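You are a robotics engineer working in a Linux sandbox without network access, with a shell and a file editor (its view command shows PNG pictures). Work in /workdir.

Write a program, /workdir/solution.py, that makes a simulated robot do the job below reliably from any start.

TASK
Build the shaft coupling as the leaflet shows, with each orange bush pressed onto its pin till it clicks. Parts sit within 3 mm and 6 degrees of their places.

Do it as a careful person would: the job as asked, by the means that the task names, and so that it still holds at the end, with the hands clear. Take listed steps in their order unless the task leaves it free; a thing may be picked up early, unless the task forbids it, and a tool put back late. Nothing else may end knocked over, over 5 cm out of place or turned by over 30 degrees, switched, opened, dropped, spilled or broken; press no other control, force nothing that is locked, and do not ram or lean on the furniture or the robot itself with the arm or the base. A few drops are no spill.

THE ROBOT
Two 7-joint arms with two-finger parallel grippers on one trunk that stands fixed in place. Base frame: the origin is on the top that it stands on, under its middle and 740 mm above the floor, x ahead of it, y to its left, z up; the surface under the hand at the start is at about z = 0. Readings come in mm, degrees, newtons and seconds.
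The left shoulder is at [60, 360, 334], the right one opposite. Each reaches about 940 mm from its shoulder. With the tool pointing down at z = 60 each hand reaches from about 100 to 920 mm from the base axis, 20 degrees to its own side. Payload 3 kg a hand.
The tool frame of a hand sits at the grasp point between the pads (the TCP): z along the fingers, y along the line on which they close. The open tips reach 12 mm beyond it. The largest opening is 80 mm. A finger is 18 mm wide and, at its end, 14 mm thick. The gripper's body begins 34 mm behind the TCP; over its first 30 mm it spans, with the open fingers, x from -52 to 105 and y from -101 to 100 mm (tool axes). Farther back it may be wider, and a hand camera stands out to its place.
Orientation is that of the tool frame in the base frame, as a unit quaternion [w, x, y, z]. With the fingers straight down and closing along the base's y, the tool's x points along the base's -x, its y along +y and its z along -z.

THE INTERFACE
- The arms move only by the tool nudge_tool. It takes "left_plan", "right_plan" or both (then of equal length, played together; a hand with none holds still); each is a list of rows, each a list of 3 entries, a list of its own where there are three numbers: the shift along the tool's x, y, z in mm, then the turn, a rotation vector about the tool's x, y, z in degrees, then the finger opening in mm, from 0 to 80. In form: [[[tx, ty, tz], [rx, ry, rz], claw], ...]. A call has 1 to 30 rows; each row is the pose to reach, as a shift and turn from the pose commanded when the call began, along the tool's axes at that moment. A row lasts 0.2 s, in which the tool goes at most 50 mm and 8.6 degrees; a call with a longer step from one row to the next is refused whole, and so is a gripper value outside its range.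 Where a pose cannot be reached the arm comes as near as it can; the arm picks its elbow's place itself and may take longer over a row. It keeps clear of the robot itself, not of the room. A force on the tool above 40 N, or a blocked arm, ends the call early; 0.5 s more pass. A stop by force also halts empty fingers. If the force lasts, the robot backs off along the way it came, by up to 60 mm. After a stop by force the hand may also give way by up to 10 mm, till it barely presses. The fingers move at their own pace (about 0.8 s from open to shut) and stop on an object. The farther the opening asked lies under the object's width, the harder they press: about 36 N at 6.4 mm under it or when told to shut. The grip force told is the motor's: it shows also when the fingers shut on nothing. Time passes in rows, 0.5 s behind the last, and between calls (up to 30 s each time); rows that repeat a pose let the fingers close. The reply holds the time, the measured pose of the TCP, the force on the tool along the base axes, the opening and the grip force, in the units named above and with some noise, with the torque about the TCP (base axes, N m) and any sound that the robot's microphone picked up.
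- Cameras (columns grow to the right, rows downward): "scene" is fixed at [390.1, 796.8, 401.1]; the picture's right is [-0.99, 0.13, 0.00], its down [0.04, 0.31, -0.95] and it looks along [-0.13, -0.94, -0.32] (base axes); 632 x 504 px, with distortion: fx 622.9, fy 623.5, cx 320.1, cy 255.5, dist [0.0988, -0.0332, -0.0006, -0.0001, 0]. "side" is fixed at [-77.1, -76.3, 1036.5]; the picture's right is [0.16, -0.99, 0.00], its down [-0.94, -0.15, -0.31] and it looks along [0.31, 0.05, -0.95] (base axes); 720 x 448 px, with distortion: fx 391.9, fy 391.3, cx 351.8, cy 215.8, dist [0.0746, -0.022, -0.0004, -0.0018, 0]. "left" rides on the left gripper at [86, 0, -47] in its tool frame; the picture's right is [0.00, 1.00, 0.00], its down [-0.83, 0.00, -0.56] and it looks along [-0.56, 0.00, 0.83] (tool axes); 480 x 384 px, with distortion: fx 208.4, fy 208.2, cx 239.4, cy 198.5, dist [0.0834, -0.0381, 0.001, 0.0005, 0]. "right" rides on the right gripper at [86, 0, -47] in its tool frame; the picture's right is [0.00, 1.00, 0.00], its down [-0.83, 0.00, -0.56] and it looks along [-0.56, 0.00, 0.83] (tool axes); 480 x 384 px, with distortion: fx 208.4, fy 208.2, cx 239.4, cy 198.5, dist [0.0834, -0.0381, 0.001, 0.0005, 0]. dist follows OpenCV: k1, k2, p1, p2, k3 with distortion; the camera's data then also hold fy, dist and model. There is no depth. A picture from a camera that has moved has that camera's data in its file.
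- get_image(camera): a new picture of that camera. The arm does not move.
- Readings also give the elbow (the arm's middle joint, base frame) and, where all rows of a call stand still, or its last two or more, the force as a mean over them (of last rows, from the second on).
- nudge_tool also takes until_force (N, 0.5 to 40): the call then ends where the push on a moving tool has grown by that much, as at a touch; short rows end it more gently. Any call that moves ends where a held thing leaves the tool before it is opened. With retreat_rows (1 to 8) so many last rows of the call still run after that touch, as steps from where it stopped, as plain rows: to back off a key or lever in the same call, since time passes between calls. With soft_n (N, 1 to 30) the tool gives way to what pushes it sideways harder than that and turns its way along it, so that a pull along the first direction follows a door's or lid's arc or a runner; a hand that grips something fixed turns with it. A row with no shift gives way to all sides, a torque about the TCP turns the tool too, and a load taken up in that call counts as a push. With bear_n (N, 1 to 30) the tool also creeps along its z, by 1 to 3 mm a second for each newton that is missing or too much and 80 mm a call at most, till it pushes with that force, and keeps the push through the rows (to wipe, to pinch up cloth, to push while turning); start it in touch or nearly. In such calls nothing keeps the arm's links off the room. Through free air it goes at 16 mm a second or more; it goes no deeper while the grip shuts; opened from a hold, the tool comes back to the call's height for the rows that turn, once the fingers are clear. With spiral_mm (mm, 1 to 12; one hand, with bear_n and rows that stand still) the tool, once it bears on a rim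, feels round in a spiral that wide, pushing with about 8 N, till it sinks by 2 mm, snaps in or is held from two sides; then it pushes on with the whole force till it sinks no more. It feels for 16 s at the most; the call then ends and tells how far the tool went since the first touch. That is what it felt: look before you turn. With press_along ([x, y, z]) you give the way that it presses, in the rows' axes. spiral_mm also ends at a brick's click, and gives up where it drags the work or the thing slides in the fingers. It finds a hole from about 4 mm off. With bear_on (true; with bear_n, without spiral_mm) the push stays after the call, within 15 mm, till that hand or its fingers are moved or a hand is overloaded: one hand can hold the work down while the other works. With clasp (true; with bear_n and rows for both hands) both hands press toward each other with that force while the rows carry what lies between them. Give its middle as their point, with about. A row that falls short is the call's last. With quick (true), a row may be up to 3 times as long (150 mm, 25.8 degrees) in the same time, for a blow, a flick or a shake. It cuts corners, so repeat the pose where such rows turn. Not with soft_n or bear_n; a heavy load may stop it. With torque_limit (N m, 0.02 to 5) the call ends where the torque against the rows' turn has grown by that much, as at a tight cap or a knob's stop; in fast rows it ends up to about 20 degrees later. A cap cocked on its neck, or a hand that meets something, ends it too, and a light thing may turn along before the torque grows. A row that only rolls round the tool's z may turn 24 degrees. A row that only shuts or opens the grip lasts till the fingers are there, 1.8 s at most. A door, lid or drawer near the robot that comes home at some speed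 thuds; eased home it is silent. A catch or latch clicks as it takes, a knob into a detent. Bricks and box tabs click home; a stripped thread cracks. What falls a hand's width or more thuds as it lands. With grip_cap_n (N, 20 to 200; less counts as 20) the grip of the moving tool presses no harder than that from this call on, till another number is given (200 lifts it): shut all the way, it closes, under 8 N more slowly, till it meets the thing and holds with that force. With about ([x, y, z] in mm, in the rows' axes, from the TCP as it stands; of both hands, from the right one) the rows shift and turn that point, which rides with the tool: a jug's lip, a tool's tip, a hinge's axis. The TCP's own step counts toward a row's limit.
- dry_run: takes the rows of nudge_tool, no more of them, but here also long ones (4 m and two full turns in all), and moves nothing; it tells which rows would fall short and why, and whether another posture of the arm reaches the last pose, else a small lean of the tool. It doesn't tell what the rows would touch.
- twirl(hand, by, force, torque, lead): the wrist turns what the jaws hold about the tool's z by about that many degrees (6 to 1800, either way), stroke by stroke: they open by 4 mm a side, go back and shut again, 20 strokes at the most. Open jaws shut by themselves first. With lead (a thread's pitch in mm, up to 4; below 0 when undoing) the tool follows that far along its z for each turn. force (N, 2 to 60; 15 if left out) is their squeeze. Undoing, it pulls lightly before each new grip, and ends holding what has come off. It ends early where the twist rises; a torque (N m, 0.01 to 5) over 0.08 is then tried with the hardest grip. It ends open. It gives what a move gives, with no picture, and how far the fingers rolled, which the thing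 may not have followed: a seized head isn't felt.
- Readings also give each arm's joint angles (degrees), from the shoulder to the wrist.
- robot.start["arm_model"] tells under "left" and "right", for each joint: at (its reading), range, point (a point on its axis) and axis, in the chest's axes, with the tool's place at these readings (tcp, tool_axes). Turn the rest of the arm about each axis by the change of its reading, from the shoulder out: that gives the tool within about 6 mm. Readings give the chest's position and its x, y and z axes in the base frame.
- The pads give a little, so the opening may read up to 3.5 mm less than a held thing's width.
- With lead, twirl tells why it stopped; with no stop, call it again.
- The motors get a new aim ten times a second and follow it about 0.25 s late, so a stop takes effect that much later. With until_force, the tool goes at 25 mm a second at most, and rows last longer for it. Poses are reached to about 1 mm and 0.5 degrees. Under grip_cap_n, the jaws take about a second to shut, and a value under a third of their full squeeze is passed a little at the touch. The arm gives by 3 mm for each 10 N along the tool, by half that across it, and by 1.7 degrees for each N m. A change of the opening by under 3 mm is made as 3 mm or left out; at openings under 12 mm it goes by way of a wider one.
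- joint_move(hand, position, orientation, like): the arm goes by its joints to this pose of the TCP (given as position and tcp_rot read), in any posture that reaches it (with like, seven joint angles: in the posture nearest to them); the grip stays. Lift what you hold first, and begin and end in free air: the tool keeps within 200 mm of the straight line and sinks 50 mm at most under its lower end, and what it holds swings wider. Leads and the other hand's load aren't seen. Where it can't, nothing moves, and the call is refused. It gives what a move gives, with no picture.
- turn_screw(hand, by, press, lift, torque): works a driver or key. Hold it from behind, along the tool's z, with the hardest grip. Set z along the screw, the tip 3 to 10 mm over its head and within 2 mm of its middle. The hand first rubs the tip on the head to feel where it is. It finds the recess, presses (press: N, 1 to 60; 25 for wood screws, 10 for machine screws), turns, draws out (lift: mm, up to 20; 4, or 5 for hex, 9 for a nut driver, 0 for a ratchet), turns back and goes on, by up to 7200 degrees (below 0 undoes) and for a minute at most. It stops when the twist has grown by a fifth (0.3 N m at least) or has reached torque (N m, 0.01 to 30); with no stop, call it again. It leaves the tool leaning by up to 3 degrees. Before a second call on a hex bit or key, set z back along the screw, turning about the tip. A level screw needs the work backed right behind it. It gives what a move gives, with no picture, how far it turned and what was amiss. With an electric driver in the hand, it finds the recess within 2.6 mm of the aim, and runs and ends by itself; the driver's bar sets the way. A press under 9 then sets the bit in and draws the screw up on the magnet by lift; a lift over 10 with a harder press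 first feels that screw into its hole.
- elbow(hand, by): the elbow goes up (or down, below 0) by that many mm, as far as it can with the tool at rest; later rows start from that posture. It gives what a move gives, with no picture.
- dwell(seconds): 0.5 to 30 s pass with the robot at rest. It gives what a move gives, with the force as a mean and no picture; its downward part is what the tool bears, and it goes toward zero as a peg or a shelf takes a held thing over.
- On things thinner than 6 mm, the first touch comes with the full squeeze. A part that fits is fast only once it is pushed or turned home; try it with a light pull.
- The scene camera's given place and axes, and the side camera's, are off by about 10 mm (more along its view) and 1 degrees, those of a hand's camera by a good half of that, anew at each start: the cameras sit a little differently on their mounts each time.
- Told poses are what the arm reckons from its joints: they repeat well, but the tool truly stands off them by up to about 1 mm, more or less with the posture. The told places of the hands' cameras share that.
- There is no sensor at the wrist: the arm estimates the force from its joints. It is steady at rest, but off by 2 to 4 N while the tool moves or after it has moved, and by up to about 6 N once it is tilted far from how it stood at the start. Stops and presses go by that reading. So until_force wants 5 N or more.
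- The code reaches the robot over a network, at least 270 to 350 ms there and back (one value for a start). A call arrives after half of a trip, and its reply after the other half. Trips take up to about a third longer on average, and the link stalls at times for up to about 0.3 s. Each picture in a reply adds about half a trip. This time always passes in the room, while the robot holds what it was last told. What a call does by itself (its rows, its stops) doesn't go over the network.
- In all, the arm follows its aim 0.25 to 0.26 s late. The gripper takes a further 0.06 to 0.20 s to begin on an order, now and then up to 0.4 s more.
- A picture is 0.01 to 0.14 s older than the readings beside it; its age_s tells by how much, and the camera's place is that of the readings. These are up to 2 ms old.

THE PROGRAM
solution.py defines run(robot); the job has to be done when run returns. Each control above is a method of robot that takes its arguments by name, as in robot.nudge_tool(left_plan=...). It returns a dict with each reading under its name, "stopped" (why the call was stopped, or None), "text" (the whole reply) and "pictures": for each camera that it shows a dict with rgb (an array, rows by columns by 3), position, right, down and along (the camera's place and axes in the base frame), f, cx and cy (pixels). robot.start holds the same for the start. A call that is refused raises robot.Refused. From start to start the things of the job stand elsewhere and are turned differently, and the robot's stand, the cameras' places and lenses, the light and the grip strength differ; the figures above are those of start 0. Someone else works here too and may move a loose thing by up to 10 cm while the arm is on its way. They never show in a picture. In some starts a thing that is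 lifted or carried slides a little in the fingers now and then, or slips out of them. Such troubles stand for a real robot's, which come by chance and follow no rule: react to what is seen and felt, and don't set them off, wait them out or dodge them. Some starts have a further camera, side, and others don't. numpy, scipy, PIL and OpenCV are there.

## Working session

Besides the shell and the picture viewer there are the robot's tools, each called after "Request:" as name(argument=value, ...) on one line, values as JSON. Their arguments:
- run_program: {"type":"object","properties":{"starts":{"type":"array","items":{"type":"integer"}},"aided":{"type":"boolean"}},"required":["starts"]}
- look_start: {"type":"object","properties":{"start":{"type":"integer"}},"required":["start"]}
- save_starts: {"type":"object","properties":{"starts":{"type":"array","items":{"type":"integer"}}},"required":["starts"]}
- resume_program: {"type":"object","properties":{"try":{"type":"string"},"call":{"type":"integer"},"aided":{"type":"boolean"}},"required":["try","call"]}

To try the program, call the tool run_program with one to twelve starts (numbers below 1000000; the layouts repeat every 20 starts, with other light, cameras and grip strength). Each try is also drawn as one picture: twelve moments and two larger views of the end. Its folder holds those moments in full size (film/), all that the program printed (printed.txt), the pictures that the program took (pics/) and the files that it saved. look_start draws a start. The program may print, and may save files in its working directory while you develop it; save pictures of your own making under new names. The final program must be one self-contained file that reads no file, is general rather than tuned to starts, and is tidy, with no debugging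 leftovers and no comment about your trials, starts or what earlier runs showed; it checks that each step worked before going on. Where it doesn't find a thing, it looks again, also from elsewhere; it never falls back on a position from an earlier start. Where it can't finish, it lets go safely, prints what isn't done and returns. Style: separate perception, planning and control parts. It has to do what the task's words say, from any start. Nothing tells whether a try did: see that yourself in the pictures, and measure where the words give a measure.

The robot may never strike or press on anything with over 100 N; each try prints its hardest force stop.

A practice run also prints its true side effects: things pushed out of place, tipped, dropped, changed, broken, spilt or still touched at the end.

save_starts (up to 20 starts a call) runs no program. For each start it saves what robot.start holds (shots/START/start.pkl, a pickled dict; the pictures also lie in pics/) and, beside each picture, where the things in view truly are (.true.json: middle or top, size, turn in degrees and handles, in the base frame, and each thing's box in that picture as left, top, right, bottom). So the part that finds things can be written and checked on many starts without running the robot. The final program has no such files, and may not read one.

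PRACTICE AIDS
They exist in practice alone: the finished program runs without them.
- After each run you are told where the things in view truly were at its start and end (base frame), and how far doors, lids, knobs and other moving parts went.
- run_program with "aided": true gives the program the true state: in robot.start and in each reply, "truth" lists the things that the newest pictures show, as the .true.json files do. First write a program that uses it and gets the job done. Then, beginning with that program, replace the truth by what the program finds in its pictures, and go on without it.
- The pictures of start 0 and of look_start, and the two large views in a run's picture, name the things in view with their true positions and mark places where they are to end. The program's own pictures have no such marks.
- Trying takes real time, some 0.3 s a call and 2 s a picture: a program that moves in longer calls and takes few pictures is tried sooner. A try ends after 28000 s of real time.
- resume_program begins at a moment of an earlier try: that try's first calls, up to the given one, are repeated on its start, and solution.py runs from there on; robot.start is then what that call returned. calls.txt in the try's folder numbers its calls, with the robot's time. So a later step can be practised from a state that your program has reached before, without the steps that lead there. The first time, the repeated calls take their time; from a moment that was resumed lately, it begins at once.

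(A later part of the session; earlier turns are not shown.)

```bash
cd /workdir; cat src/34_grasp* src/40_arm* 
```

```text
def finger_points(opening):
    """Points on the surface of both fingers, in the tool frame."""
    points = [[x, y, 12] for x in np.linspace(-9, 9, 5) for y in np.linspace(0, 14, 4)]
    for z, thick, half in ((6, 14.6, 9.2), (0, 15.3, 9.4), (-7, 16, 9.5), (-15, 21, 10), (-24, 26, 11), (-33, 31, 11.5)):
        points += [[x, y, z] for x in (-half, half) for y in np.linspace(0, thick, 4)]
        points += [[x, y, z] for x in (-half / 2, 0, half / 2) for y in (0, thick)]
    points = np.array(points) + [0, opening / 2, 0]
    return np.vstack([points, points * [1, -1, 1]])


# Spheres that follow the gripper's body closely: palm, camera with its rod, rear box and wrist.
BODY_SPHERES = np.array(
    [[x, y, -45, 12] for x in (-11, 0, 11) for y in np.linspace(-90, 90, 15)]
    + sphere_chain([0, -70, -72], [0, 70, -72], 32, 7)
    + [[x, y, z, 8] for x, z in ((92, -58), (98, -67), (83, -67)) for y in (-4, 4)]
    + sphere_chain([35, 0, -76], [78, 0, -68], 8, 5)
    + sphere_chain([-46, -36, -52], [-46, 36, -52], 8, 7) + sphere_chain([-32, -36, -46], [-32, 36, -46], 10, 6)
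    + sphere_chain([-40, -33, -66], [-40, 33, -66], 14, 4)
    + [[0, 0, -140, 48]] + [[x, y, -122, 30] for x in (-38, 38) for y in (-38, 38)], float)
PAD_CORNERS = np.array([[x, 0, z] for x in (-9, 9) for z in (12, -7)], float)
CAMERA_PLACE, CAMERA_ALONG = np.array([86.0, 0.0, -47.0]), unit([-0.56, 0.0, 0.83])

# How far above a part's foot the fingers end when they hold it, and how near the hand may come to the mat.
FINGER_FLOOR = {"ring": 2.5, "pin": 25.0, "bush": 4.5, "upper half": 26.0, "bar": 77.5}
LYING_BAR_FLOOR, MAT_GAP = 50.0, 2.5
STEEP = np.radians(40)
# Changes to a grip that may make room for it: spare opening, lift, shift toward the camera's side, and cost.
GRIP_VARIANTS = ((14, 0, 0, 0.0), (7, 0, 0, 0.2), (7, 3, 0, 1.6), (7, 0, 5, 2.0), (7, 0, -5, 2.0), (7, 6, 0, 3.5))


class Hold(Enum):
    """What a grip is good for."""

    FIT = "seating the part"
    STAND = "standing the part up on the mat"
    SHIFT = "moving the part as it lies"


@dataclass
class Reach:
    """A tool pose for the sake of a part, reached in a straight line from a hover pose above it."""

    part: Part
    place: np.ndarray
    rot: np.ndarray
    opening: float
    cost: float
    slanted: bool = False
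    hold: Hold = Hold.FIT
    top: float = 0.0
    hand: str = ""
    posture: np.ndarray = None

    @property
    def way_up(self):
        """The way back, per mm of height: straight up or, if slanted, as far along the fingers as is handy."""
        slope = self.rot[:2, 2] / self.rot[2, 2] * self.slanted
        return np.array([*slope / max(1.0, np.linalg.norm(slope) / 0.7), 1.0])

    @property
    def hover(self):
        return self.place + (self.top - self.place[2]) * self.way_up

    @property
    def held(self):
        return self.part.in_frame_of(self.place, self.rot)

    def onto(self, part):
        """The same reach for the part as it has been measured since."""
        turn = axis_turn(yaw_about_z(part.rot @ self.part.rot.T), 2)
        return replace(self, part=part, place=part.middle + turn @ (self.place - self.part.middle), rot=turn @ self.rot)

    def resembles(self, other):
        return np.linalg.norm(self.place - other.place) < 12 and np.trace(self.rot.T @ other.rot) > 1 + 2 * np.cos(0.35)


def hang(spheres, rot):
    """How far spheres in the tool frame reach below the TCP."""
    return (spheres[:, 3] - spheres[:, :3] @ rot[2]).max()


def grip_floor(part):
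    return LYING_BAR_FLOOR if part.kind == "bar" and not part.upright else FINGER_FLOOR[part.kind]


def grip_width(part):
    return next(2 * radius for radius, _, top in part.shape.sections if top > grip_floor(part))


def tilts(pitches_deg):
    """Each pitch with the ways to come in at it (upright or slanted) and what that costs."""
    return [(np.radians(pitch), slanted, 0.2 * slanted) for pitch in pitches_deg for slanted in (False, True)[:1 + (abs(pitch) > 10)]]


def square_place(part, rot):
    """Where the TCP stands to have the pads flat against the part's side, from its grip floor up."""
    return part.along(grip_floor(part) - (PAD_CORNERS @ rot.T @ part.axis).min())


def standing_grips(part):
    grips = []
    for pitch, slanted, cost in tilts((0, -10, 10, -20, 20, -30, 30, -38, -48, -58)):
        steep = abs(pitch) > STEEP
        for rot in frame_along(part.axis) @ tool_pose(np.radians(np.arange(0, 360, 15)), pitch):
            grips.append(Reach(part, square_place(part, rot), rot, grip_width(part), cost + 3.8 * abs(pitch) + 3 * steep,
                               slanted, Hold.STAND if steep else Hold.FIT))
    return grips


def lying_grips(part):
    """Grips from which a tilt of the hand stands the part up, and, as a last resort, any that get hold of it."""
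    grips, shape = [], part.shape
    for end in [part] + [part.moved(turn=rotvec_matrix(np.pi * UP))] * (part.kind == "bush"):
        yaw = np.arctan2(end.axis[1], end.axis[0])
        for turn, pitches, best in ((np.pi, (30, 26, 20, 10), 0.45), (0.0, (-46, -38, -30), -1.0)):
            for pitch, slanted, cost in tilts(pitches):
                rot = tool_pose(yaw + turn, pitch)
                grips.append(Reach(end, square_place(end, rot), rot, grip_width(end), cost + 9 * abs(pitch - best), slanted, Hold.STAND))
    for yaw in np.radians(np.arange(0, 360, 15)):
        along = abs(part.axis @ heading(yaw + np.pi / 2))
        width = shape.height * along + 2 * shape.radius * np.sqrt(1 - along ** 2)
        for pitch, slanted, cost in tilts((0, -20, 20, 30, -35, -46)) if width < 65 else ():
            grips.append(Reach(part, part.middle * [1, 1, 0], tool_pose(yaw, pitch), width,
                               cost + 7 + 6 * along * (1 - along) + 3.8 * abs(pitch), slanted, Hold.SHIFT))
    return grips


def pick_options(part):
    """The ways to take a part: each of its grips in each variant that still has enough of it between the pads."""
    bottom, top = part.heights
    options = []
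    for grip in (standing_grips if part.upright else lying_grips)(part.moved()):
        tips = (PAD_CORNERS @ grip.rot[2]).min()
        lowest = max(grip.place[2], MAT_GAP + max(bottom - tips, hang(BODY_SPHERES, grip.rot)))
        highest = (top - 5 if part.upright else part.middle[2] - 1) - tips
        for spare, lift, shift, cost in GRIP_VARIANTS:
            place = np.array([*grip.place[:2], lowest + lift]) + shift * unit(grip.rot[:, 0] * [1, 1, 0])
            if place[2] <= highest:
                hold = Hold.STAND if grip.hold is Hold.FIT and (lift > 3 or shift) else grip.hold
                options.append(replace(grip, place=place, opening=grip.opening + spare, cost=grip.cost + cost, hold=hold))
    return options


def between_pads(held):
    """A part in the tool frame as the shutting fingers leave it: in the middle, its axis along the pads."""
    axis = unit(held.axis * [1, 0, 1])
    turned = held.moved(turn=rotvec_matrix(np.cross(held.axis, axis)), pivot=held.along(-held.place @ held.axis))
    return turned.moved(-turned.place * [0, 1, 0])


def upright_pitch(held):
    """The tool's pitch at which the held part stands upright."""
    return np.arctan2(-held.axis[0], -held.axis[2])


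def seat_reach(held, seat, yaw, opening):
    """The reach, at about a yaw, that puts the held part into a seat with any holes in line."""
    rot = tool_pose(yaw, upright_pitch(held))
    if held.shape.holes:
        rot = axis_turn(wrap(yaw_about_z(seat.rot) - yaw_about_z(rot @ held.rot), HOLE_PITCH), 2) @ rot
    return Reach(seat, seat.place - rot @ held.place, rot, opening, 0.0)


def seat_options(held, seats, opening):
    """The ways to bring a held part into one of the seats."""
    turns = np.radians(np.arange(0, 360, 60 if held.shape.holes else 15))
    return [seat_reach(held, seat, yaw_about_z(seat.rot) + turn, opening) for seat in seats for turn in turns]


def rest_options(held, taken_by, spots, opening):
    """The ways to put a held part on the mat: upright, else so near it that it settles, else as it was taken."""
    pitches = [(np.arcsin(-taken_by.rot[2, 0]), 8.0)]
    if taken_by.hold is not Hold.SHIFT:
        upright = upright_pitch(held)
        shares = (0.0, 0.5, 1.0) if abs(upright) > STEEP else (0.0,)
        pitches += [(upright - np.sign(upright) * share * held.shape.safe_lean, 2 * share) for share in shares]
    options = []
    for index, spot in enumerate(spots):
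        for pitch, cost in pitches:
            for yaw in np.radians(np.arange(0, 360, 30)):
                rot = tool_pose(yaw, pitch)
                part = held.seen_from(np.zeros(3), rot)
                place = spot - part.middle * [1, 1, 0] - part.heights[0] * UP
                options.append(Reach(part.moved(place), place, rot, opening, cost + 0.2 * index))
    return options


def press_options(bush):
    """The ways to set both fingertips on a seated bush, beside its pin."""
    return [Reach(bush, bush.along(bush.shape.height + 12), tool_pose(yaw), 10.5, 0.0)
            for yaw in np.radians(np.arange(0, 360, 15))]


def view_options(point, bearing, solids):
    """Poses from which the hand's camera looks down on a point from a little to one side."""
    options = []
    for lean, height in ((80, 270), (150, 260), (10, 300), (240, 290)):
        eye = point * [1, 1, 0] + lean * heading(bearing) + height * UP
        blocked = shadowed(solids, eye, point[None] * [1, 1, 0] + 10 * UP, 10)[0]
        for yaw in np.radians(np.arange(0, 360, 30)):
            rot = tool_pose(yaw, np.radians(-25))
            place = eye - rot @ CAMERA_PLACE
            hidden = shadowed(finger_solids(place, rot, 20), eye, point[None] * [1, 1, 0], 12)[0]
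            aside = unit(point - eye) @ rot @ CAMERA_ALONG < np.cos(np.radians(35))
            options.append(Reach(None, place, rot, 20.0, abs(lean - 80) / 100 + 3 * blocked + 4 * (hidden or aside), top=place[2]))
    return options


class GraspPlanner:
    """Picks the best of a list of reaches: clear for the hand, and easy for the arm."""

    LEAST_GAP, AMPLE_GAP, BATCH = 1.5, 8.0, 48

    def __init__(self, motion, scene):
        self.motion, self.scene = motion, scene
        self.failed = []

    def crowding(self, solids, points, radii):
        """Least gap of each set of points, and by how much all solids together come too near."""
        gaps = np.array([clearance([solid], points, radii, self.AMPLE_GAP) for solid in solids])
        return gaps.min(0), (1 - gaps / self.AMPLE_GAP).sum(0)

    def roomy(self, options, load=None, without=(), least=LEAST_GAP):
        """The options in which the hand fits between the things, with their costs and hover heights."""
        solids = self.scene.solids(*without)
        places, rots = np.array([o.place for o in options]), np.array([o.rot for o in options])
        rises = np.array([0, 12, 28, 50, 75])[:, None, None] * np.array([o.way_up for o in options])[:, None, None]

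        def swept(local):
            return (places[:, None, None] + (local @ rots.transpose(0, 2, 1))[:, None] + rises).reshape(len(options), -1, 3)

        shapes = {opening: finger_points(opening) for opening in {o.opening for o in options}}
        fingers = swept(np.array([shapes[o.opening] for o in options]))
        body, radii = swept(BODY_SPHERES[:, :3]), np.tile(BODY_SPHERES[:, 3], 5)
        gaps, costs = zip(self.crowding(solids, fingers, 0.0), self.crowding(solids, body, radii + 3),
                          self.crowding([TABLE], body, radii), self.crowding(self.motion.zones, fingers, -least),
                          self.crowding(self.motion.zones, body, radii - least))
        kept = {}
        for index in np.flatnonzero(np.min(gaps, 0) > least):
            option = options[index]
            carried = option.held.spheres() if load is None else load
            lifted = option.place + carried[:, :3] @ option.rot.T + rises[index, 1:]
            if option.slanted and clearance(solids, lifted, carried[:, 3]).min() < least:
                continue
            blind = shadowed(solids, option.place + option.rot @ CAMERA_PLACE, option.part.middle[None])[0]
            cost = 1.5 * sum(c[index] for c in costs) + 1.5 * blind + 2.5 * sum(map(option.resembles, self.failed))
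            top = self.scene.ceiling() + self.motion.ROOM_GAP + hang(np.vstack([LINK_SPHERES[6], carried]), option.rot) + 4
            option = replace(option, cost=option.cost + cost, top=max(top, option.place[2] + 40))
            pose = (option.place.tobytes(), option.rot.tobytes(), option.slanted)
            kept[pose] = min(option, kept.get(pose, option), key=lambda o: o.cost)
        return list(kept.values())

    def reachable(self, hand, options, load):
        """The options that an arm can reach, each with its best posture at the top and that posture's cost added."""
        motion, partner = self.motion, self.motion.parked[OTHER[hand]]
        hovers, places, rots = (np.array([getattr(o, name) for o in options]) for name in ("hover", "place", "rot"))
        q, index = motion.postures(hand, hovers, rots)
        cost = motion.strain(hand, q) + 0.2 * motion.travel(q, motion.posture[hand])
        order = np.argsort(cost)
        distinct = order[np.unique(np.c_[index, np.round(q / 0.45)][order], axis=0, return_index=True)[1]]
        q, index, cost = q[distinct], index[distinct], cost[distinct]
        if len(q) == 0:
            return []
        robot, free = motion.gaps(hand, q, self.scene.room(), load, partner)
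        good = (robot > motion.ROBOT_GAP) & (free > motion.ROOM_GAP)
        lower, things = q, [TABLE, WALL] + self.scene.things()
        for share in (0.33, 0.67, 1.0):
            q, index, cost, robot, lower = (values[good] for values in (q, index, cost, robot, lower))
            if len(q) == 0:
                return []
            lower = motion.follow(hand, lower, (hovers + share * (places - hovers))[index], rots[index])
            good = np.isfinite(lower[:, 0])
            lower[~good] = q[~good]
            near, free = motion.gaps(hand, lower, things, None, partner, with_hand=False)
            good &= (near > motion.ROBOT_GAP - 4) & (free > motion.ROOM_GAP)
            robot = np.minimum(robot, near)
        cost = cost + np.maximum(45 - robot, 0) / 25 + np.maximum(motion.strain(hand, lower) - motion.strain(hand, q), 0)
        best = {index[k]: k for k in np.flatnonzero(good)[np.argsort(-cost[good])]}
        return [replace(options[i], hand=hand, posture=q[k], cost=options[i].cost + cost[k]) for i, k in best.items()]

    def ranked(self, options, hands, load=None, **room):
        """Yields the options that work for one of the hands, the best first. Plainer ones are examined first."""
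        options, found = sorted(options, key=lambda option: option.cost), []
        for start in range(0, len(options), self.BATCH):
            batch, later = options[start:start + self.BATCH], options[start + self.BATCH:]
            batch = batch if batch[0].part is None else self.roomy(batch, load, **room)
            found += [reach for hand in hands if batch for reach in self.reachable(hand, batch, load)]
            found.sort(key=lambda reach: reach.cost)
            while found and (not later or found[0].cost < later[0].cost + 0.4):
                yield found.pop(0)

    def next_grip_cost(self, part):
        """What it would cost to get a part upright, once it has been let go of in a pose."""
        if not part.upright:
            part = lying(part.kind, part.middle * [1, 1, 0], np.arctan2(part.axis[1], part.axis[0]))
        options = [option for option in pick_options(part) if option.hold is not Hold.SHIFT]
        return next((reach.cost for reach in self.ranked(options, HANDS)), 20.0)

# =============================================================================
# Control
# =============================================================================


class Setback(Exception):
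    """A step did not work. The job looks again and goes on from what it then finds."""


class Arm:
    """One arm with its gripper and camera: its readings, the pose it was last told and what it holds."""

    MAX_ROWS, MAX_TURN, EMPTY_WIDTH = 30, np.radians(8), 3.0

    def __init__(self, robot, hand, motion):
        self.robot, self.hand, self.motion = robot, hand, motion
        self.held, self.held_width, self.taken_by, self.clicked = None, 0.0, None, False
        self.read(robot.start)
        self.aim, self.aim_rot, self.opening = self.place, self.rot, self.width
        self.mount = Mount(robot.start["pictures"][hand], self.place, self.rot)

    @property
    def load(self):
        return None if self.held is None else self.held.spheres()

    @property
    def carried(self):
        """The held part in the base frame."""
        return self.held.seen_from(self.place, self.rot)

    def read(self, reply):
        w, x, y, z = reply[self.hand + "_tcp_rot"]
        self.rot = Rotation.from_quat([x, y, z, w]).as_matrix()
        self.place = np.array(reply[self.hand + "_position"], float)
        self.width = reply[self.hand + "_width"]
        self.motion.posture[self.hand] = self.motion.arms[self.hand].from_reading(reply[self.hand + "_joint angles"])
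        heard = [line for line in reply.get("text", "").splitlines() if line.startswith("heard")]
        self.clicked |= any("snap" in line or "click" in line for line in heard)

    def follow_up(self, reply, place, rot):
        """Takes in the reply to a move to a pose; tells whether the move ran to its end."""
        self.read(reply)
        stop = reply["stopped"] or ""
        ended = not stop and ("out of reach" not in reply["text"] or np.linalg.norm(self.place - place) < 2)
        if ended:
            self.aim, self.aim_rot = place, rot
        elif "row's line" in stop:
            way = unit(place - self.aim)
            self.aim = self.aim + way * ((self.place - self.aim) @ way)
        else:
            self.aim, self.aim_rot = self.place, self.rot
        if self.held is not None:
            self.check_grip("left the tool" in stop)
        return ended

    def check_grip(self, lost):
        kind = self.held.kind
        if lost or self.width < self.EMPTY_WIDTH:
            self.held = None
            raise Setback(f"a {kind} slipped out of the hand")
        if abs(self.width - self.held_width) > 3:
            self.held_width, self.taken_by = self.width, replace(self.taken_by, hold=Hold.SHIFT)
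            raise Setback(f"a {kind} has turned in the fingers")

    def rows(self, place, rot, opening, count):
        shift = (place - self.aim) @ self.aim_rot
        turn = np.degrees(matrix_rotvec(self.aim_rot.T @ rot))
        return [[(share * shift).tolist(), (share * turn).tolist(), float(opening)] for share in np.arange(1, count + 1) / count]

    def move(self, place=None, rot=None, step=25.0, rest=1, **options):
        """Moves in a straight line, by a step (mm) a row; tells whether it went all the way."""
        place, rot = self.aim if place is None else place, self.aim_rot if rot is None else rot
        turn = matrix_rotvec(self.aim_rot.T @ rot)
        count = int(max(np.linalg.norm(place - self.aim) / step, np.linalg.norm(turn) / self.MAX_TURN)) + 1
        if count + rest > self.MAX_ROWS:
            return (self.move((self.aim + place) / 2, self.aim_rot @ rotvec_matrix(turn / 2), step, 0, **options)
                    and self.move(place, rot, step, rest, **options))
        rows = self.rows(place, rot, self.opening, count)
        return self.follow_up(self.robot.nudge_tool(**{self.hand + "_plan": rows + rows[-1:] * rest}, **options), place, rot)

    def glide(self, place, rot=None, **options):
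        """Moves through free air, where any touch or stop is a setback."""
        if not self.move(place, rot, **options):
            raise Setback("the hand did not get where it was sent")
        if np.linalg.norm(self.place - self.aim) > 2.5:
            self.aim, self.aim_rot = self.place, self.rot

    def lower(self, height, force, step=1.5):
        """Goes straight down to a height or till it pushes with a force; tells whether it went all the way."""
        return self.move(np.array([*self.aim[:2], height]), step=step, until_force=force)

    def feel_for_hole(self, radius, force):
        """Bears down lightly and circles till the held part sinks in."""
        rows = self.rows(self.aim, self.aim_rot, self.opening, 3)
        reply = self.robot.nudge_tool(**{self.hand + "_plan": rows}, bear_n=force, spiral_mm=radius,
                                      press_along=(-self.aim_rot[2]).tolist())
        self.follow_up(reply, self.aim, self.aim_rot)
        self.aim = self.place

    def set_fingers(self, opening):
        if opening != self.opening:
            self.opening = opening
            self.move(rest=3)

    def grip(self, held, reach):
        """Shuts the fingers on a part; tells whether they hold it. A wrong width leaves a lying one fit only to be moved."""
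        self.set_fingers(0.0)
        if reach.hold is not Hold.SHIFT and -3.5 < self.width - grip_width(reach.part) < 2:
            self.held, self.taken_by = between_pads(held), reach
        elif self.width > self.EMPTY_WIDTH and not reach.part.upright:
            self.held, self.taken_by = held.moved(-held.middle * [0, 1, 0]), replace(reach, hold=Hold.SHIFT)
        self.held_width = self.width
        return self.held is not None

    def release(self, opening):
        """Takes the push off the held part and lets go of it."""
        if np.linalg.norm(self.place - self.aim) > 1:
            self.move(self.place, step=2.0)
        self.held = None
        self.set_fingers(opening)

    def can_reach(self, place):
        rows = self.rows(place, self.aim_rot, self.opening, 4)
        return "fall short" not in self.robot.dry_run(**{self.hand + "_plan": rows})["text"]

    def swing(self, posture):
        """Goes to a posture by the joints; tells whether it got there."""
        place, rot = self.motion.tool(self.hand, posture)
        x, y, z, w = Rotation.from_matrix(rot).as_quat().tolist()
        try:
            reply = self.robot.joint_move(hand=self.hand, position=place.tolist(), orientation=[w, x, y, z],
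                                          like=self.motion.arms[self.hand].to_reading(posture))
        except self.robot.Refused:
            return False
        return self.follow_up(reply, place, rot)

    def look(self):
        picture = self.robot.get_image(camera=self.hand)["pictures"][self.hand]
        return View(picture, self.mount, self.place, self.width)


class Rig:
    """Both arms at the bench. One works while the other is parked."""

    def __init__(self, robot):
        self.motion = MotionPlanner(robot.start)
        self.scene = Scene(self.motion.fixed)
        self.planner = GraspPlanner(self.motion, self.scene)
        self.arms = {hand: Arm(robot, hand, self.motion) for hand in HANDS}
        self.arm, self.reach = self.arms["left"], None

    def travel(self, arm, posture):
        """Takes an arm to a posture by a clear path; tells whether it got there."""
        if np.abs(self.motion.posture[arm.hand] - posture).max() < np.radians(0.5):
            return True
        for _ in range(3):
            path = self.motion.path(arm.hand, posture, self.scene.room(), arm.load)
            if path is not None and all(arm.swing(q) for q in path):
                return True
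        return False

    def park(self, arm):
        near = np.abs(self.motion.posture[arm.hand] - self.motion.parked[arm.hand]).max() < np.radians(8)
        return near or self.travel(arm, self.motion.parked[arm.hand])

    def choices(self, options, hands=HANDS, **room):
        """The options that work, the best first. A hand with a load is the only one that may go."""
        return self.planner.ranked(options, hands if self.arm.held is None else [self.arm.hand], self.arm.load, **room)

    def go_over(self, choices):
        """Brings a hand to the hover pose of the first choice that it gets to and returns that, or None."""
        tried = []
        fresh = (reach for reach in choices if not any(reach.hand == other.hand and reach.resembles(other) for other in tried))
        for reach in islice(fresh, 10):
            tried.append(reach)
            if not self.park(self.arms[OTHER[reach.hand]]):
                continue
            self.arm, self.reach = self.arms[reach.hand], None
            if self.travel(self.arm, reach.posture) and (reach.part is None or self.arm.can_reach(reach.place)):
                self.reach = reach
                return reach
            self.planner.failed.append(reach)
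        return None

    def rise(self):
        """Takes the working hand back up the way it came down."""
        arm, reach = self.arm, self.reach
        if reach is not None and arm.aim[2] < reach.top - 2:
            arm.move(arm.aim + (reach.top - arm.aim[2]) * reach.way_up, step=15.0)
            arm.aim = arm.place if np.linalg.norm(arm.place - arm.aim) > 2.5 else arm.aim
```

```bash
cd /workdir; cat src/41_survey* src/42_handle* 
```

```text
class Surveyor:
    """Takes the hands' cameras round the bench and keeps the scene up to date."""

    # Places (x, y, z) and yaws (deg) from which the left hand surveys its side; the right one mirrors them.
    ROUND = ((420, 420, 230, 0), (500, 340, 260, 70), (280, 400, 230, 0), (170, 160, 230, -60),
             (260, 40, 230, -30), (420, 170, 230, 0))
    ROUND_SHIFTS = ((0, 0, 0, 0), (-40, -50, 40, 25), (-20, 50, 20, -25))
    SEARCH_POINTS = [np.array([x, y, 0.0]) for x in (110, 320, 550) for y in (-520, -320, -110, 110, 320, 520)]

    def __init__(self, rig):
        self.rig, self.scene = rig, rig.scene

    def view_from(self, options, hands=HANDS):
        """A list with the view from the best of the options; empty if none can be reached."""
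        if self.rig.go_over(self.rig.choices(options, hands)) is None:
            return []
        self.rig.arm.set_fingers(20.0)
        return [self.rig.arm.look()]

    def survey(self):
        """Finds the lower half, calibrates both cameras on it, and then finds all else."""
        for arm in self.rig.arms.values():
            arm.opening = 20.0
            arm.move(np.array([min(arm.place[0], 520), arm.place[1], max(arm.place[2], 345)]), rest=3)
        hands = sorted(HANDS, key=lambda hand: abs(self.rig.arms[hand].place[1]))
        views = {hand: [] for hand in HANDS}
        for shift in self.ROUND_SHIFTS:
            for hand in hands:
                views[hand] += [view for pose in np.add(self.ROUND, shift) for view in self.view_from(self.poses_about(hand, *pose), [hand])]
            try:
                self.find_lower_half(views, hands[::-1])
            except Setback as setback:
                print(f"Setback: {setback}.")
                self.scene.built = []
                continue
            if self.scene.furnish(views["left"] + views["right"]):
                self.scene.update(views["left"] + views["right"])
                return
        raise Setback("the lower half and the leaflet could not both be made out")

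    def find_lower_half(self, views, hands):
        matches = {hand: [(view, *match_half("lower half", view, self.scene.robot_solids)) for view in views[hand]] for hand in HANDS}
        _, score, flange = max(matches["left"] + matches["right"], key=lambda match: match[1], default=(None, 0, None))
        if score < 0.8:
            raise Setback("the lower half was not found")
        self.scene.built = [standing(flange.kind, [*flange.place[:2], 0], yaw_about_z(flange.rot))]
        for hand in hands:
            self.calibrate(hand, matches[hand])

    @staticmethod
    def poses_about(hand, x, y, z, yaw):
        side = SIDE[hand]
        return [Reach(None, np.array([x, side * y, z + lift]), tool_pose(np.radians(side * yaw + turn), np.radians(-30)),
                      20.0, abs(turn) / 10 + lift / 20, top=z + lift) for turn in (0, -20, 20) for lift in (0.0, 40.0)]

    def calibrate(self, hand, matches):
        """Turns the hand above the lower half, which shows where its camera sits."""
        flange, arm = self.scene.flange, self.rig.arms[hand]
        over = flange.place + 190 * UP
        views = self.view_from([Reach(None, over, tool_pose(yaw), 20.0, 0.0, top=over[2]) for yaw in np.radians(np.arange(-90, 91, 30))], [hand])
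        if not views:
            raise Setback("the lower half is out of reach")
        yaw, wrist = yaw_of(arm.rot), self.rig.motion.posture[hand][6]
        for turn in np.radians([-100, 0, 100]):
            arm.glide(flange.place + 125 * UP, tool_pose(yaw + wrist - turn - SIDE[hand] * np.radians(18)), rest=2)
            views.append(arm.look())
        arm.glide(over)
        close = [(view, *match_half("lower half", view, self.scene.robot_solids)) for view in views[::-1]]
        sightings = [(view, own, 0.05 if view in views[1:] else 0.5) for view, score, own in close + matches
                     if score > 0.8 and np.linalg.norm(own.place - flange.place) < 25]
        if sum(slack < 0.1 for _, _, slack in sightings) < 2:
            raise Setback("the lower half does not show clearly from close by")
        self.scene.built = [calibrate(arm.mount, sightings)]

    def look_around(self, point, sides=3):
        """Looks at a place on the bench from several sides and takes in what has changed there."""
        start = np.arctan2(-point[1], 300 - point[0]) + self.rig.motion.random.uniform(-0.5, 0.5)
        bearings = start + 2 * np.pi * np.arange(sides) / sides
        views = [view for bearing in bearings for view in self.view_from(view_options(point, bearing, self.scene.solids()))]
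        self.scene.check_seats(views)
        self.scene.update(views)
        self.scene.search_perches(views)

    def search(self, near):
        """Looks for the missing parts: at a place, at the coupling, and then ever farther away."""
        farther = sorted(self.SEARCH_POINTS, key=lambda point: np.linalg.norm(point - near))
        for index, point in enumerate([near, self.scene.flange.place] + farther):
            if not self.scene.missing():
                return
            if clearance([self.scene.leaflet], point[None] * [1, 1, 0]) > -20:
                self.look_around(point, 3 if index < 2 else 2)


class Handler:
    """Takes single parts, seats them and puts them down, checking each move by eye and by touch."""

    TOUCH, CLICK_PUSH, FINGER_PUSH = 8.0, 24.0, 30.0
    # The pushes with which a part is tried in its seat, and the radii in which it then feels for it, try by try.
    PUSHES = {"ring": (9.0,), "pin": (14.0, 20.0), "bush": (11.0, 16.0), "upper half": (12.0, 18.0), "bar": (12.0, 18.0)}
    FEEL_RADII, FEEL_PUSH = (0.0, 2.0, 3.5), 9.0

    def __init__(self, rig):
        self.rig, self.scene, self.planner = rig, rig.scene, rig.planner

    def take(self, part, choices, wary):
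        """Picks a loose part up. If wary, any change on the bench near it is a setback."""
        reach = self.rig.go_over(choices)
        if reach is None:
            raise Setback(f"the hand could not be brought over a {part.kind}")
        arm, scene = self.rig.arm, self.scene
        arm.set_fingers(reach.opening)
        views = [arm.look()]
        if scene.gone(part, views) or (wary and scene.differs(views[0])):
            raise Setback(f"the bench has changed near a {part.kind}")
        found = fit_part(reach.part, views, scene.solids(part))
        scene.refine(views[0])
        reach = reach.onto(found)
        if not self.planner.roomy([reach], without=[part], least=-0.5):
            raise Setback(f"a {part.kind} has less room than it seemed")
        tips = reach.place[2] + (finger_points(reach.opening) @ reach.rot[2]).min()
        above = (found.heights[1] + 8 - tips) * reach.way_up
        for offset, step in ((above, 5.0), (0.0, 2.5)):
            in_line = reach.place + (arm.aim[2] - reach.place[2]) * reach.way_up
            if np.linalg.norm(arm.aim - in_line) > 1:
                arm.glide(in_line, reach.rot)
            arm.glide(reach.place + offset, reach.rot, step=step, until_force=self.TOUCH)
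            views.append(arm.look())
            found = fit_part(found, views, scene.solids(part), RESTING if part.on_mat else FREE)
            if likeness(found, views, scene.solids(part))[0] < 0.45:
                raise Setback(f"a {part.kind} is not where it seemed")
            if found.heights[0] < 2.5:
                found = found.moved(-found.heights[0] * UP)
            reach = reach.onto(found)
        if not arm.grip(found.in_frame_of(views[-1].place, views[-1].rot), reach):
            arm.set_fingers(reach.opening)
            raise Setback(f"the fingers missed a {part.kind}")
        scene.loose.remove(part)
        self.rig.rise()

    def look_with_load(self):
        """A view with a part in the hand; corrects where that part sits between the fingers."""
        arm = self.rig.arm
        view = arm.look()
        arm.held = fit_held(arm.held, view, self.scene.solids())
        view.in_the_way += arm.held.seen_from(view.place, view.rot).solids()
        return view

    def line_up(self, reach, views, height):
        """Brings the held part's foot to a height right over its seat as the views show that; returns the reach for it."""
        arm = self.rig.arm
        reach = seat_reach(arm.held, self.scene.measure_seat(reach.part, views), yaw_of(reach.rot), reach.opening)
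        arm.glide(reach.place + height * UP, reach.rot, step=5.0, until_force=self.TOUCH)
        for _ in range(2):
            miss = (reach.part.place - arm.carried.place) * [1, 1, 0]
            if np.abs(miss).max() > 0.6:
                arm.glide(arm.aim + miss)
        return reach

    def seat(self):
        """Brings the held part into a seat and lets go; tells whether the hand had room for that."""
        arm, scene, kind = self.rig.arm, self.scene, self.rig.arm.held.kind
        opening, depth = max(arm.width + 7, 16.0), SEATS[kind][1]
        reach = self.rig.go_over(self.rig.choices(seat_options(arm.held, scene.seats(kind), opening), least=0.5))
        if reach is None:
            return False
        if arm.held.shape.holes:
            arm.glide(reach.hover + 60 * heading(yaw_of(reach.rot)))
        views = [self.look_with_load()]
        if arm.held.shape.holes:
            arm.glide(reach.hover)
        arm.clicked = False
        reach = self.line_up(reach, views, depth + 7)
        for radius in self.FEEL_RADII:
            reach, views = self.line_up(reach, views + [self.look_with_load()], depth + 4), []
            if self.push_in(reach, radius):
                break
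            arm.move(arm.aim + (reach.place[2] + depth + 7 - arm.aim[2]) * UP, step=3.0)
        else:
            raise Setback(f"a {kind} does not go into its seat")
        if kind == "bush" and not arm.clicked:
            arm.lower(arm.place[2] - 10, self.CLICK_PUSH, step=1.0)
        if kind == "bush" and arm.clicked:
            scene.clicks.append(reach.part.place)
        arm.release(opening)
        self.rig.rise()
        return True

    def push_in(self, reach, radius):
        """Pushes the held part straight into its seat, and if it catches feels for the way; tells whether it went in."""
        arm, kind = self.rig.arm, reach.part.kind
        home, slack = reach.place[2] - self.scene.flange.place[2], SEATS[kind][2]
        for force in self.PUSHES[kind]:
            arm.lower(home - 7, force)
            if arm.place[2] - home <= slack:
                return True
        if radius:
            arm.feel_for_hole(radius, self.FEEL_PUSH)
        return arm.place[2] - home <= slack

    def press(self, bush):
        """Presses a bush down its pin with the fingertips, till it clicks."""
        reach = self.rig.go_over(self.rig.choices(press_options(bush.moved()), without=self.scene.built))
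        if reach is None:
            raise Setback("the hand could not be brought over a bush")
        arm = self.rig.arm
        arm.set_fingers(reach.opening)
        self.scene.measure_coupling([arm.look()])
        reach, arm.clicked = reach.onto(bush), False
        arm.glide(reach.place + 24 * UP, reach.rot, step=5.0, until_force=self.TOUCH)
        for force in (self.PUSHES["bush"][0], self.FINGER_PUSH):
            arm.lower(reach.place[2] - 12, force, step=1.0)
        if arm.clicked:
            self.scene.clicks.append(bush.place)
        self.rig.rise()

    def put_down(self, avoid=()):
        """Puts the held part on a free spot of the mat, away from the places to avoid; returns that spot."""
        arm, scene = self.rig.arm, self.scene
        spots = scene.free_places(arm.held.kind, arm.place * [1, 1, 0], avoid)
        opening = min(max(arm.width + 10, 20.0), 80.0)
        choices = self.rig.choices(rest_options(arm.held, arm.taken_by, spots, opening))
        if arm.taken_by.hold is Hold.SHIFT:
            choices = sorted(islice(choices, 24), key=lambda reach: reach.cost + self.planner.next_grip_cost(reach.part))
        reach = self.rig.go_over(choices)
        if reach is None:
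            raise Setback(f"there is no place to put a {arm.held.kind} down")
        self.look_with_load()
        floor = arm.place[2] - arm.carried.heights[0]
        if arm.lower(floor + 8, self.TOUCH, step=5.0):
            arm.lower(floor - 1.5, 5.0, step=1.0)
        arm.release(reach.opening)
        self.rig.rise()
        return reach.part.middle
```

```bash
cd /workdir; cat src/43_job* 
```

```text
class Job:
    """Works through the leaflet's steps and recovers from setbacks."""

    MAX_ROUNDS, MAX_PRESSES = 70, 2

    def __init__(self, robot):
        self.rig = Rig(robot)
        self.scene, self.surveyor, self.handler = self.rig.scene, Surveyor(self.rig), Handler(self.rig)
        self.wary, self.tries, self.not_found, self.trouble_spot = True, Counter(), 0, None

    def build(self):
        self.surveyor.survey()
        self.trouble_spot = self.scene.flange.place
        for _ in range(self.MAX_ROUNDS):
            try:
                if not self.advance():
                    return
                self.wary = True
            except Setback as setback:
                print(f"Setback: {setback}.")
                self.wary = False
                self.recover()

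    def advance(self):
        """Does the next thing that the job needs; tells whether there was one that could be done."""
        scene = self.scene
        to_press = [bush for bush in scene.unclicked() if self.tries[bush] < self.MAX_PRESSES]
        kind = next(iter(scene.to_do()), None)
        if to_press:
            self.tries[to_press[0]] += 1
            self.handler.press(to_press[0])
        elif len(scene.missing()) > self.not_found:
            self.surveyor.search(self.trouble_spot)
            self.not_found = len(scene.missing())
        elif any(part.kind == kind for part in scene.loose):
            self.not_found = len(scene.missing())
            return self.move_part(kind)
        elif kind is not None:
            self.surveyor.search(scene.flange.place)
            return any(part.kind == kind for part in scene.loose) or kind not in scene.to_do()
        return kind is not None

    def move_part(self, kind):
        """Fits a part of a kind, or stands one up or moves one out of the way for that; tells whether any could be taken."""
        wanted = sorted((part for part in self.scene.loose if part.kind == kind), key=self.difficulty)
        part, choices = self.choose(wanted)
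        if part is None:
            return False
        self.tries[part] += 1
        self.handler.take(part, choices, self.wary)
        if part.kind == kind and self.rig.arm.taken_by.hold is Hold.FIT and self.handler.seat():
            self.confirm(kind)
        else:
            self.trouble_spot = self.handler.put_down([other.middle for other in wanted if other is not part])
            self.surveyor.look_around(self.trouble_spot, 2)
        return True

    def confirm(self, kind):
        """Checks by eye that one more part of a kind is in its seat; the ring's is shallow, so that takes two views."""
        before = len(self.scene.fitted(kind))
        if kind == "ring":
            self.surveyor.look_around(self.scene.flange.place, 2)
        else:
            self.scene.check_seats([self.rig.arm.look()])
        if len(self.scene.fitted(kind)) <= before:
            raise Setback(f"a {kind} does not show in its seat")

    def choose(self, wanted):
        """The part to take next and the ways to do so: a stray, else a wanted one, else one that is in their way."""
        free = [part for part in wanted if len(self.scene.near(part.middle, max(part.shape.bore, 1))) == 1]
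        for least in (GraspPlanner.LEAST_GAP, 0.3):
            in_the_way = (other for part in wanted for other in self.blockers(part, least))
            for part in chain(self.scene.strays(), free, in_the_way):
                choices = self.rig.choices(pick_options(part), without=[part], least=least)
                first = next(choices, None)
                if first is not None:
                    return part, chain([first], choices)
        return None, []

    def blockers(self, part, least):
        """The loose parts inside a part, or in the way of the best grip that the fixed things leave for it."""
        loose = self.scene.loose
        reach = next(self.rig.choices(pick_options(part), without=loose, least=least), None)
        others = [other for other in self.scene.near(part.middle, 200) if other is not part] if reach else []
        return [other for other in others if other in self.scene.near(part.middle, part.shape.bore)
                or not self.rig.planner.roomy([reach], without=[p for p in loose if p is not other], least=least)]

    def difficulty(self, part):
        """Low for a part with room around it, on the working hand's side, that has not been tried in vain."""
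        plainest = sorted(pick_options(part), key=lambda option: option.cost)[:24]
        crowding = min((option.cost for option in self.rig.planner.roomy(plainest, without=[part])), default=9)
        return crowding + 3 * self.tries[part] + 0.3 * (np.sign(part.place[1]) != SIDE[self.rig.arm.hand])

    def recover(self):
        """Brings the hand up and empty, and looks at the places where things went wrong."""
        rig = self.rig
        rig.planner.failed += [rig.reach] * (rig.reach is not None)
        places = [rig.arm.place]
        for _ in range(3):
            try:
                rig.rise()
                if rig.arm.held is not None:
                    places.append(self.handler.put_down())
                self.trouble_spot = places[-1] * [1, 1, 0]
                for place in places[::-1]:
                    self.surveyor.look_around(place * [1, 1, 0])
                return
            except Setback as setback:
                print(f"Setback: {setback}.")
                places += [rig.arm.place] * (rig.arm.held is None)

    def withdraw(self):
        if self.rig.arm.held is not None:
            self.recover()
        self.rig.rise()
        for arm in (self.rig.arm, self.rig.arms[OTHER[self.rig.arm.hand]]):
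            self.rig.park(arm)

    def report(self):
        faults = [f"{count} x {kind} not fitted" for kind, count in self.scene.to_do().items()]
        faults += [f"{len(self.scene.unclicked())} x bush pressed, but not heard to click"] * bool(self.scene.unclicked())
        return "Not done: " + ", ".join(faults) + "." if faults else "The coupling is built."


def run(robot):
    job = Job(robot)
    try:
        job.build()
    except Setback as setback:
        print(f"Stopped: {setback}.")
    job.withdraw()
    print(job.report())
```

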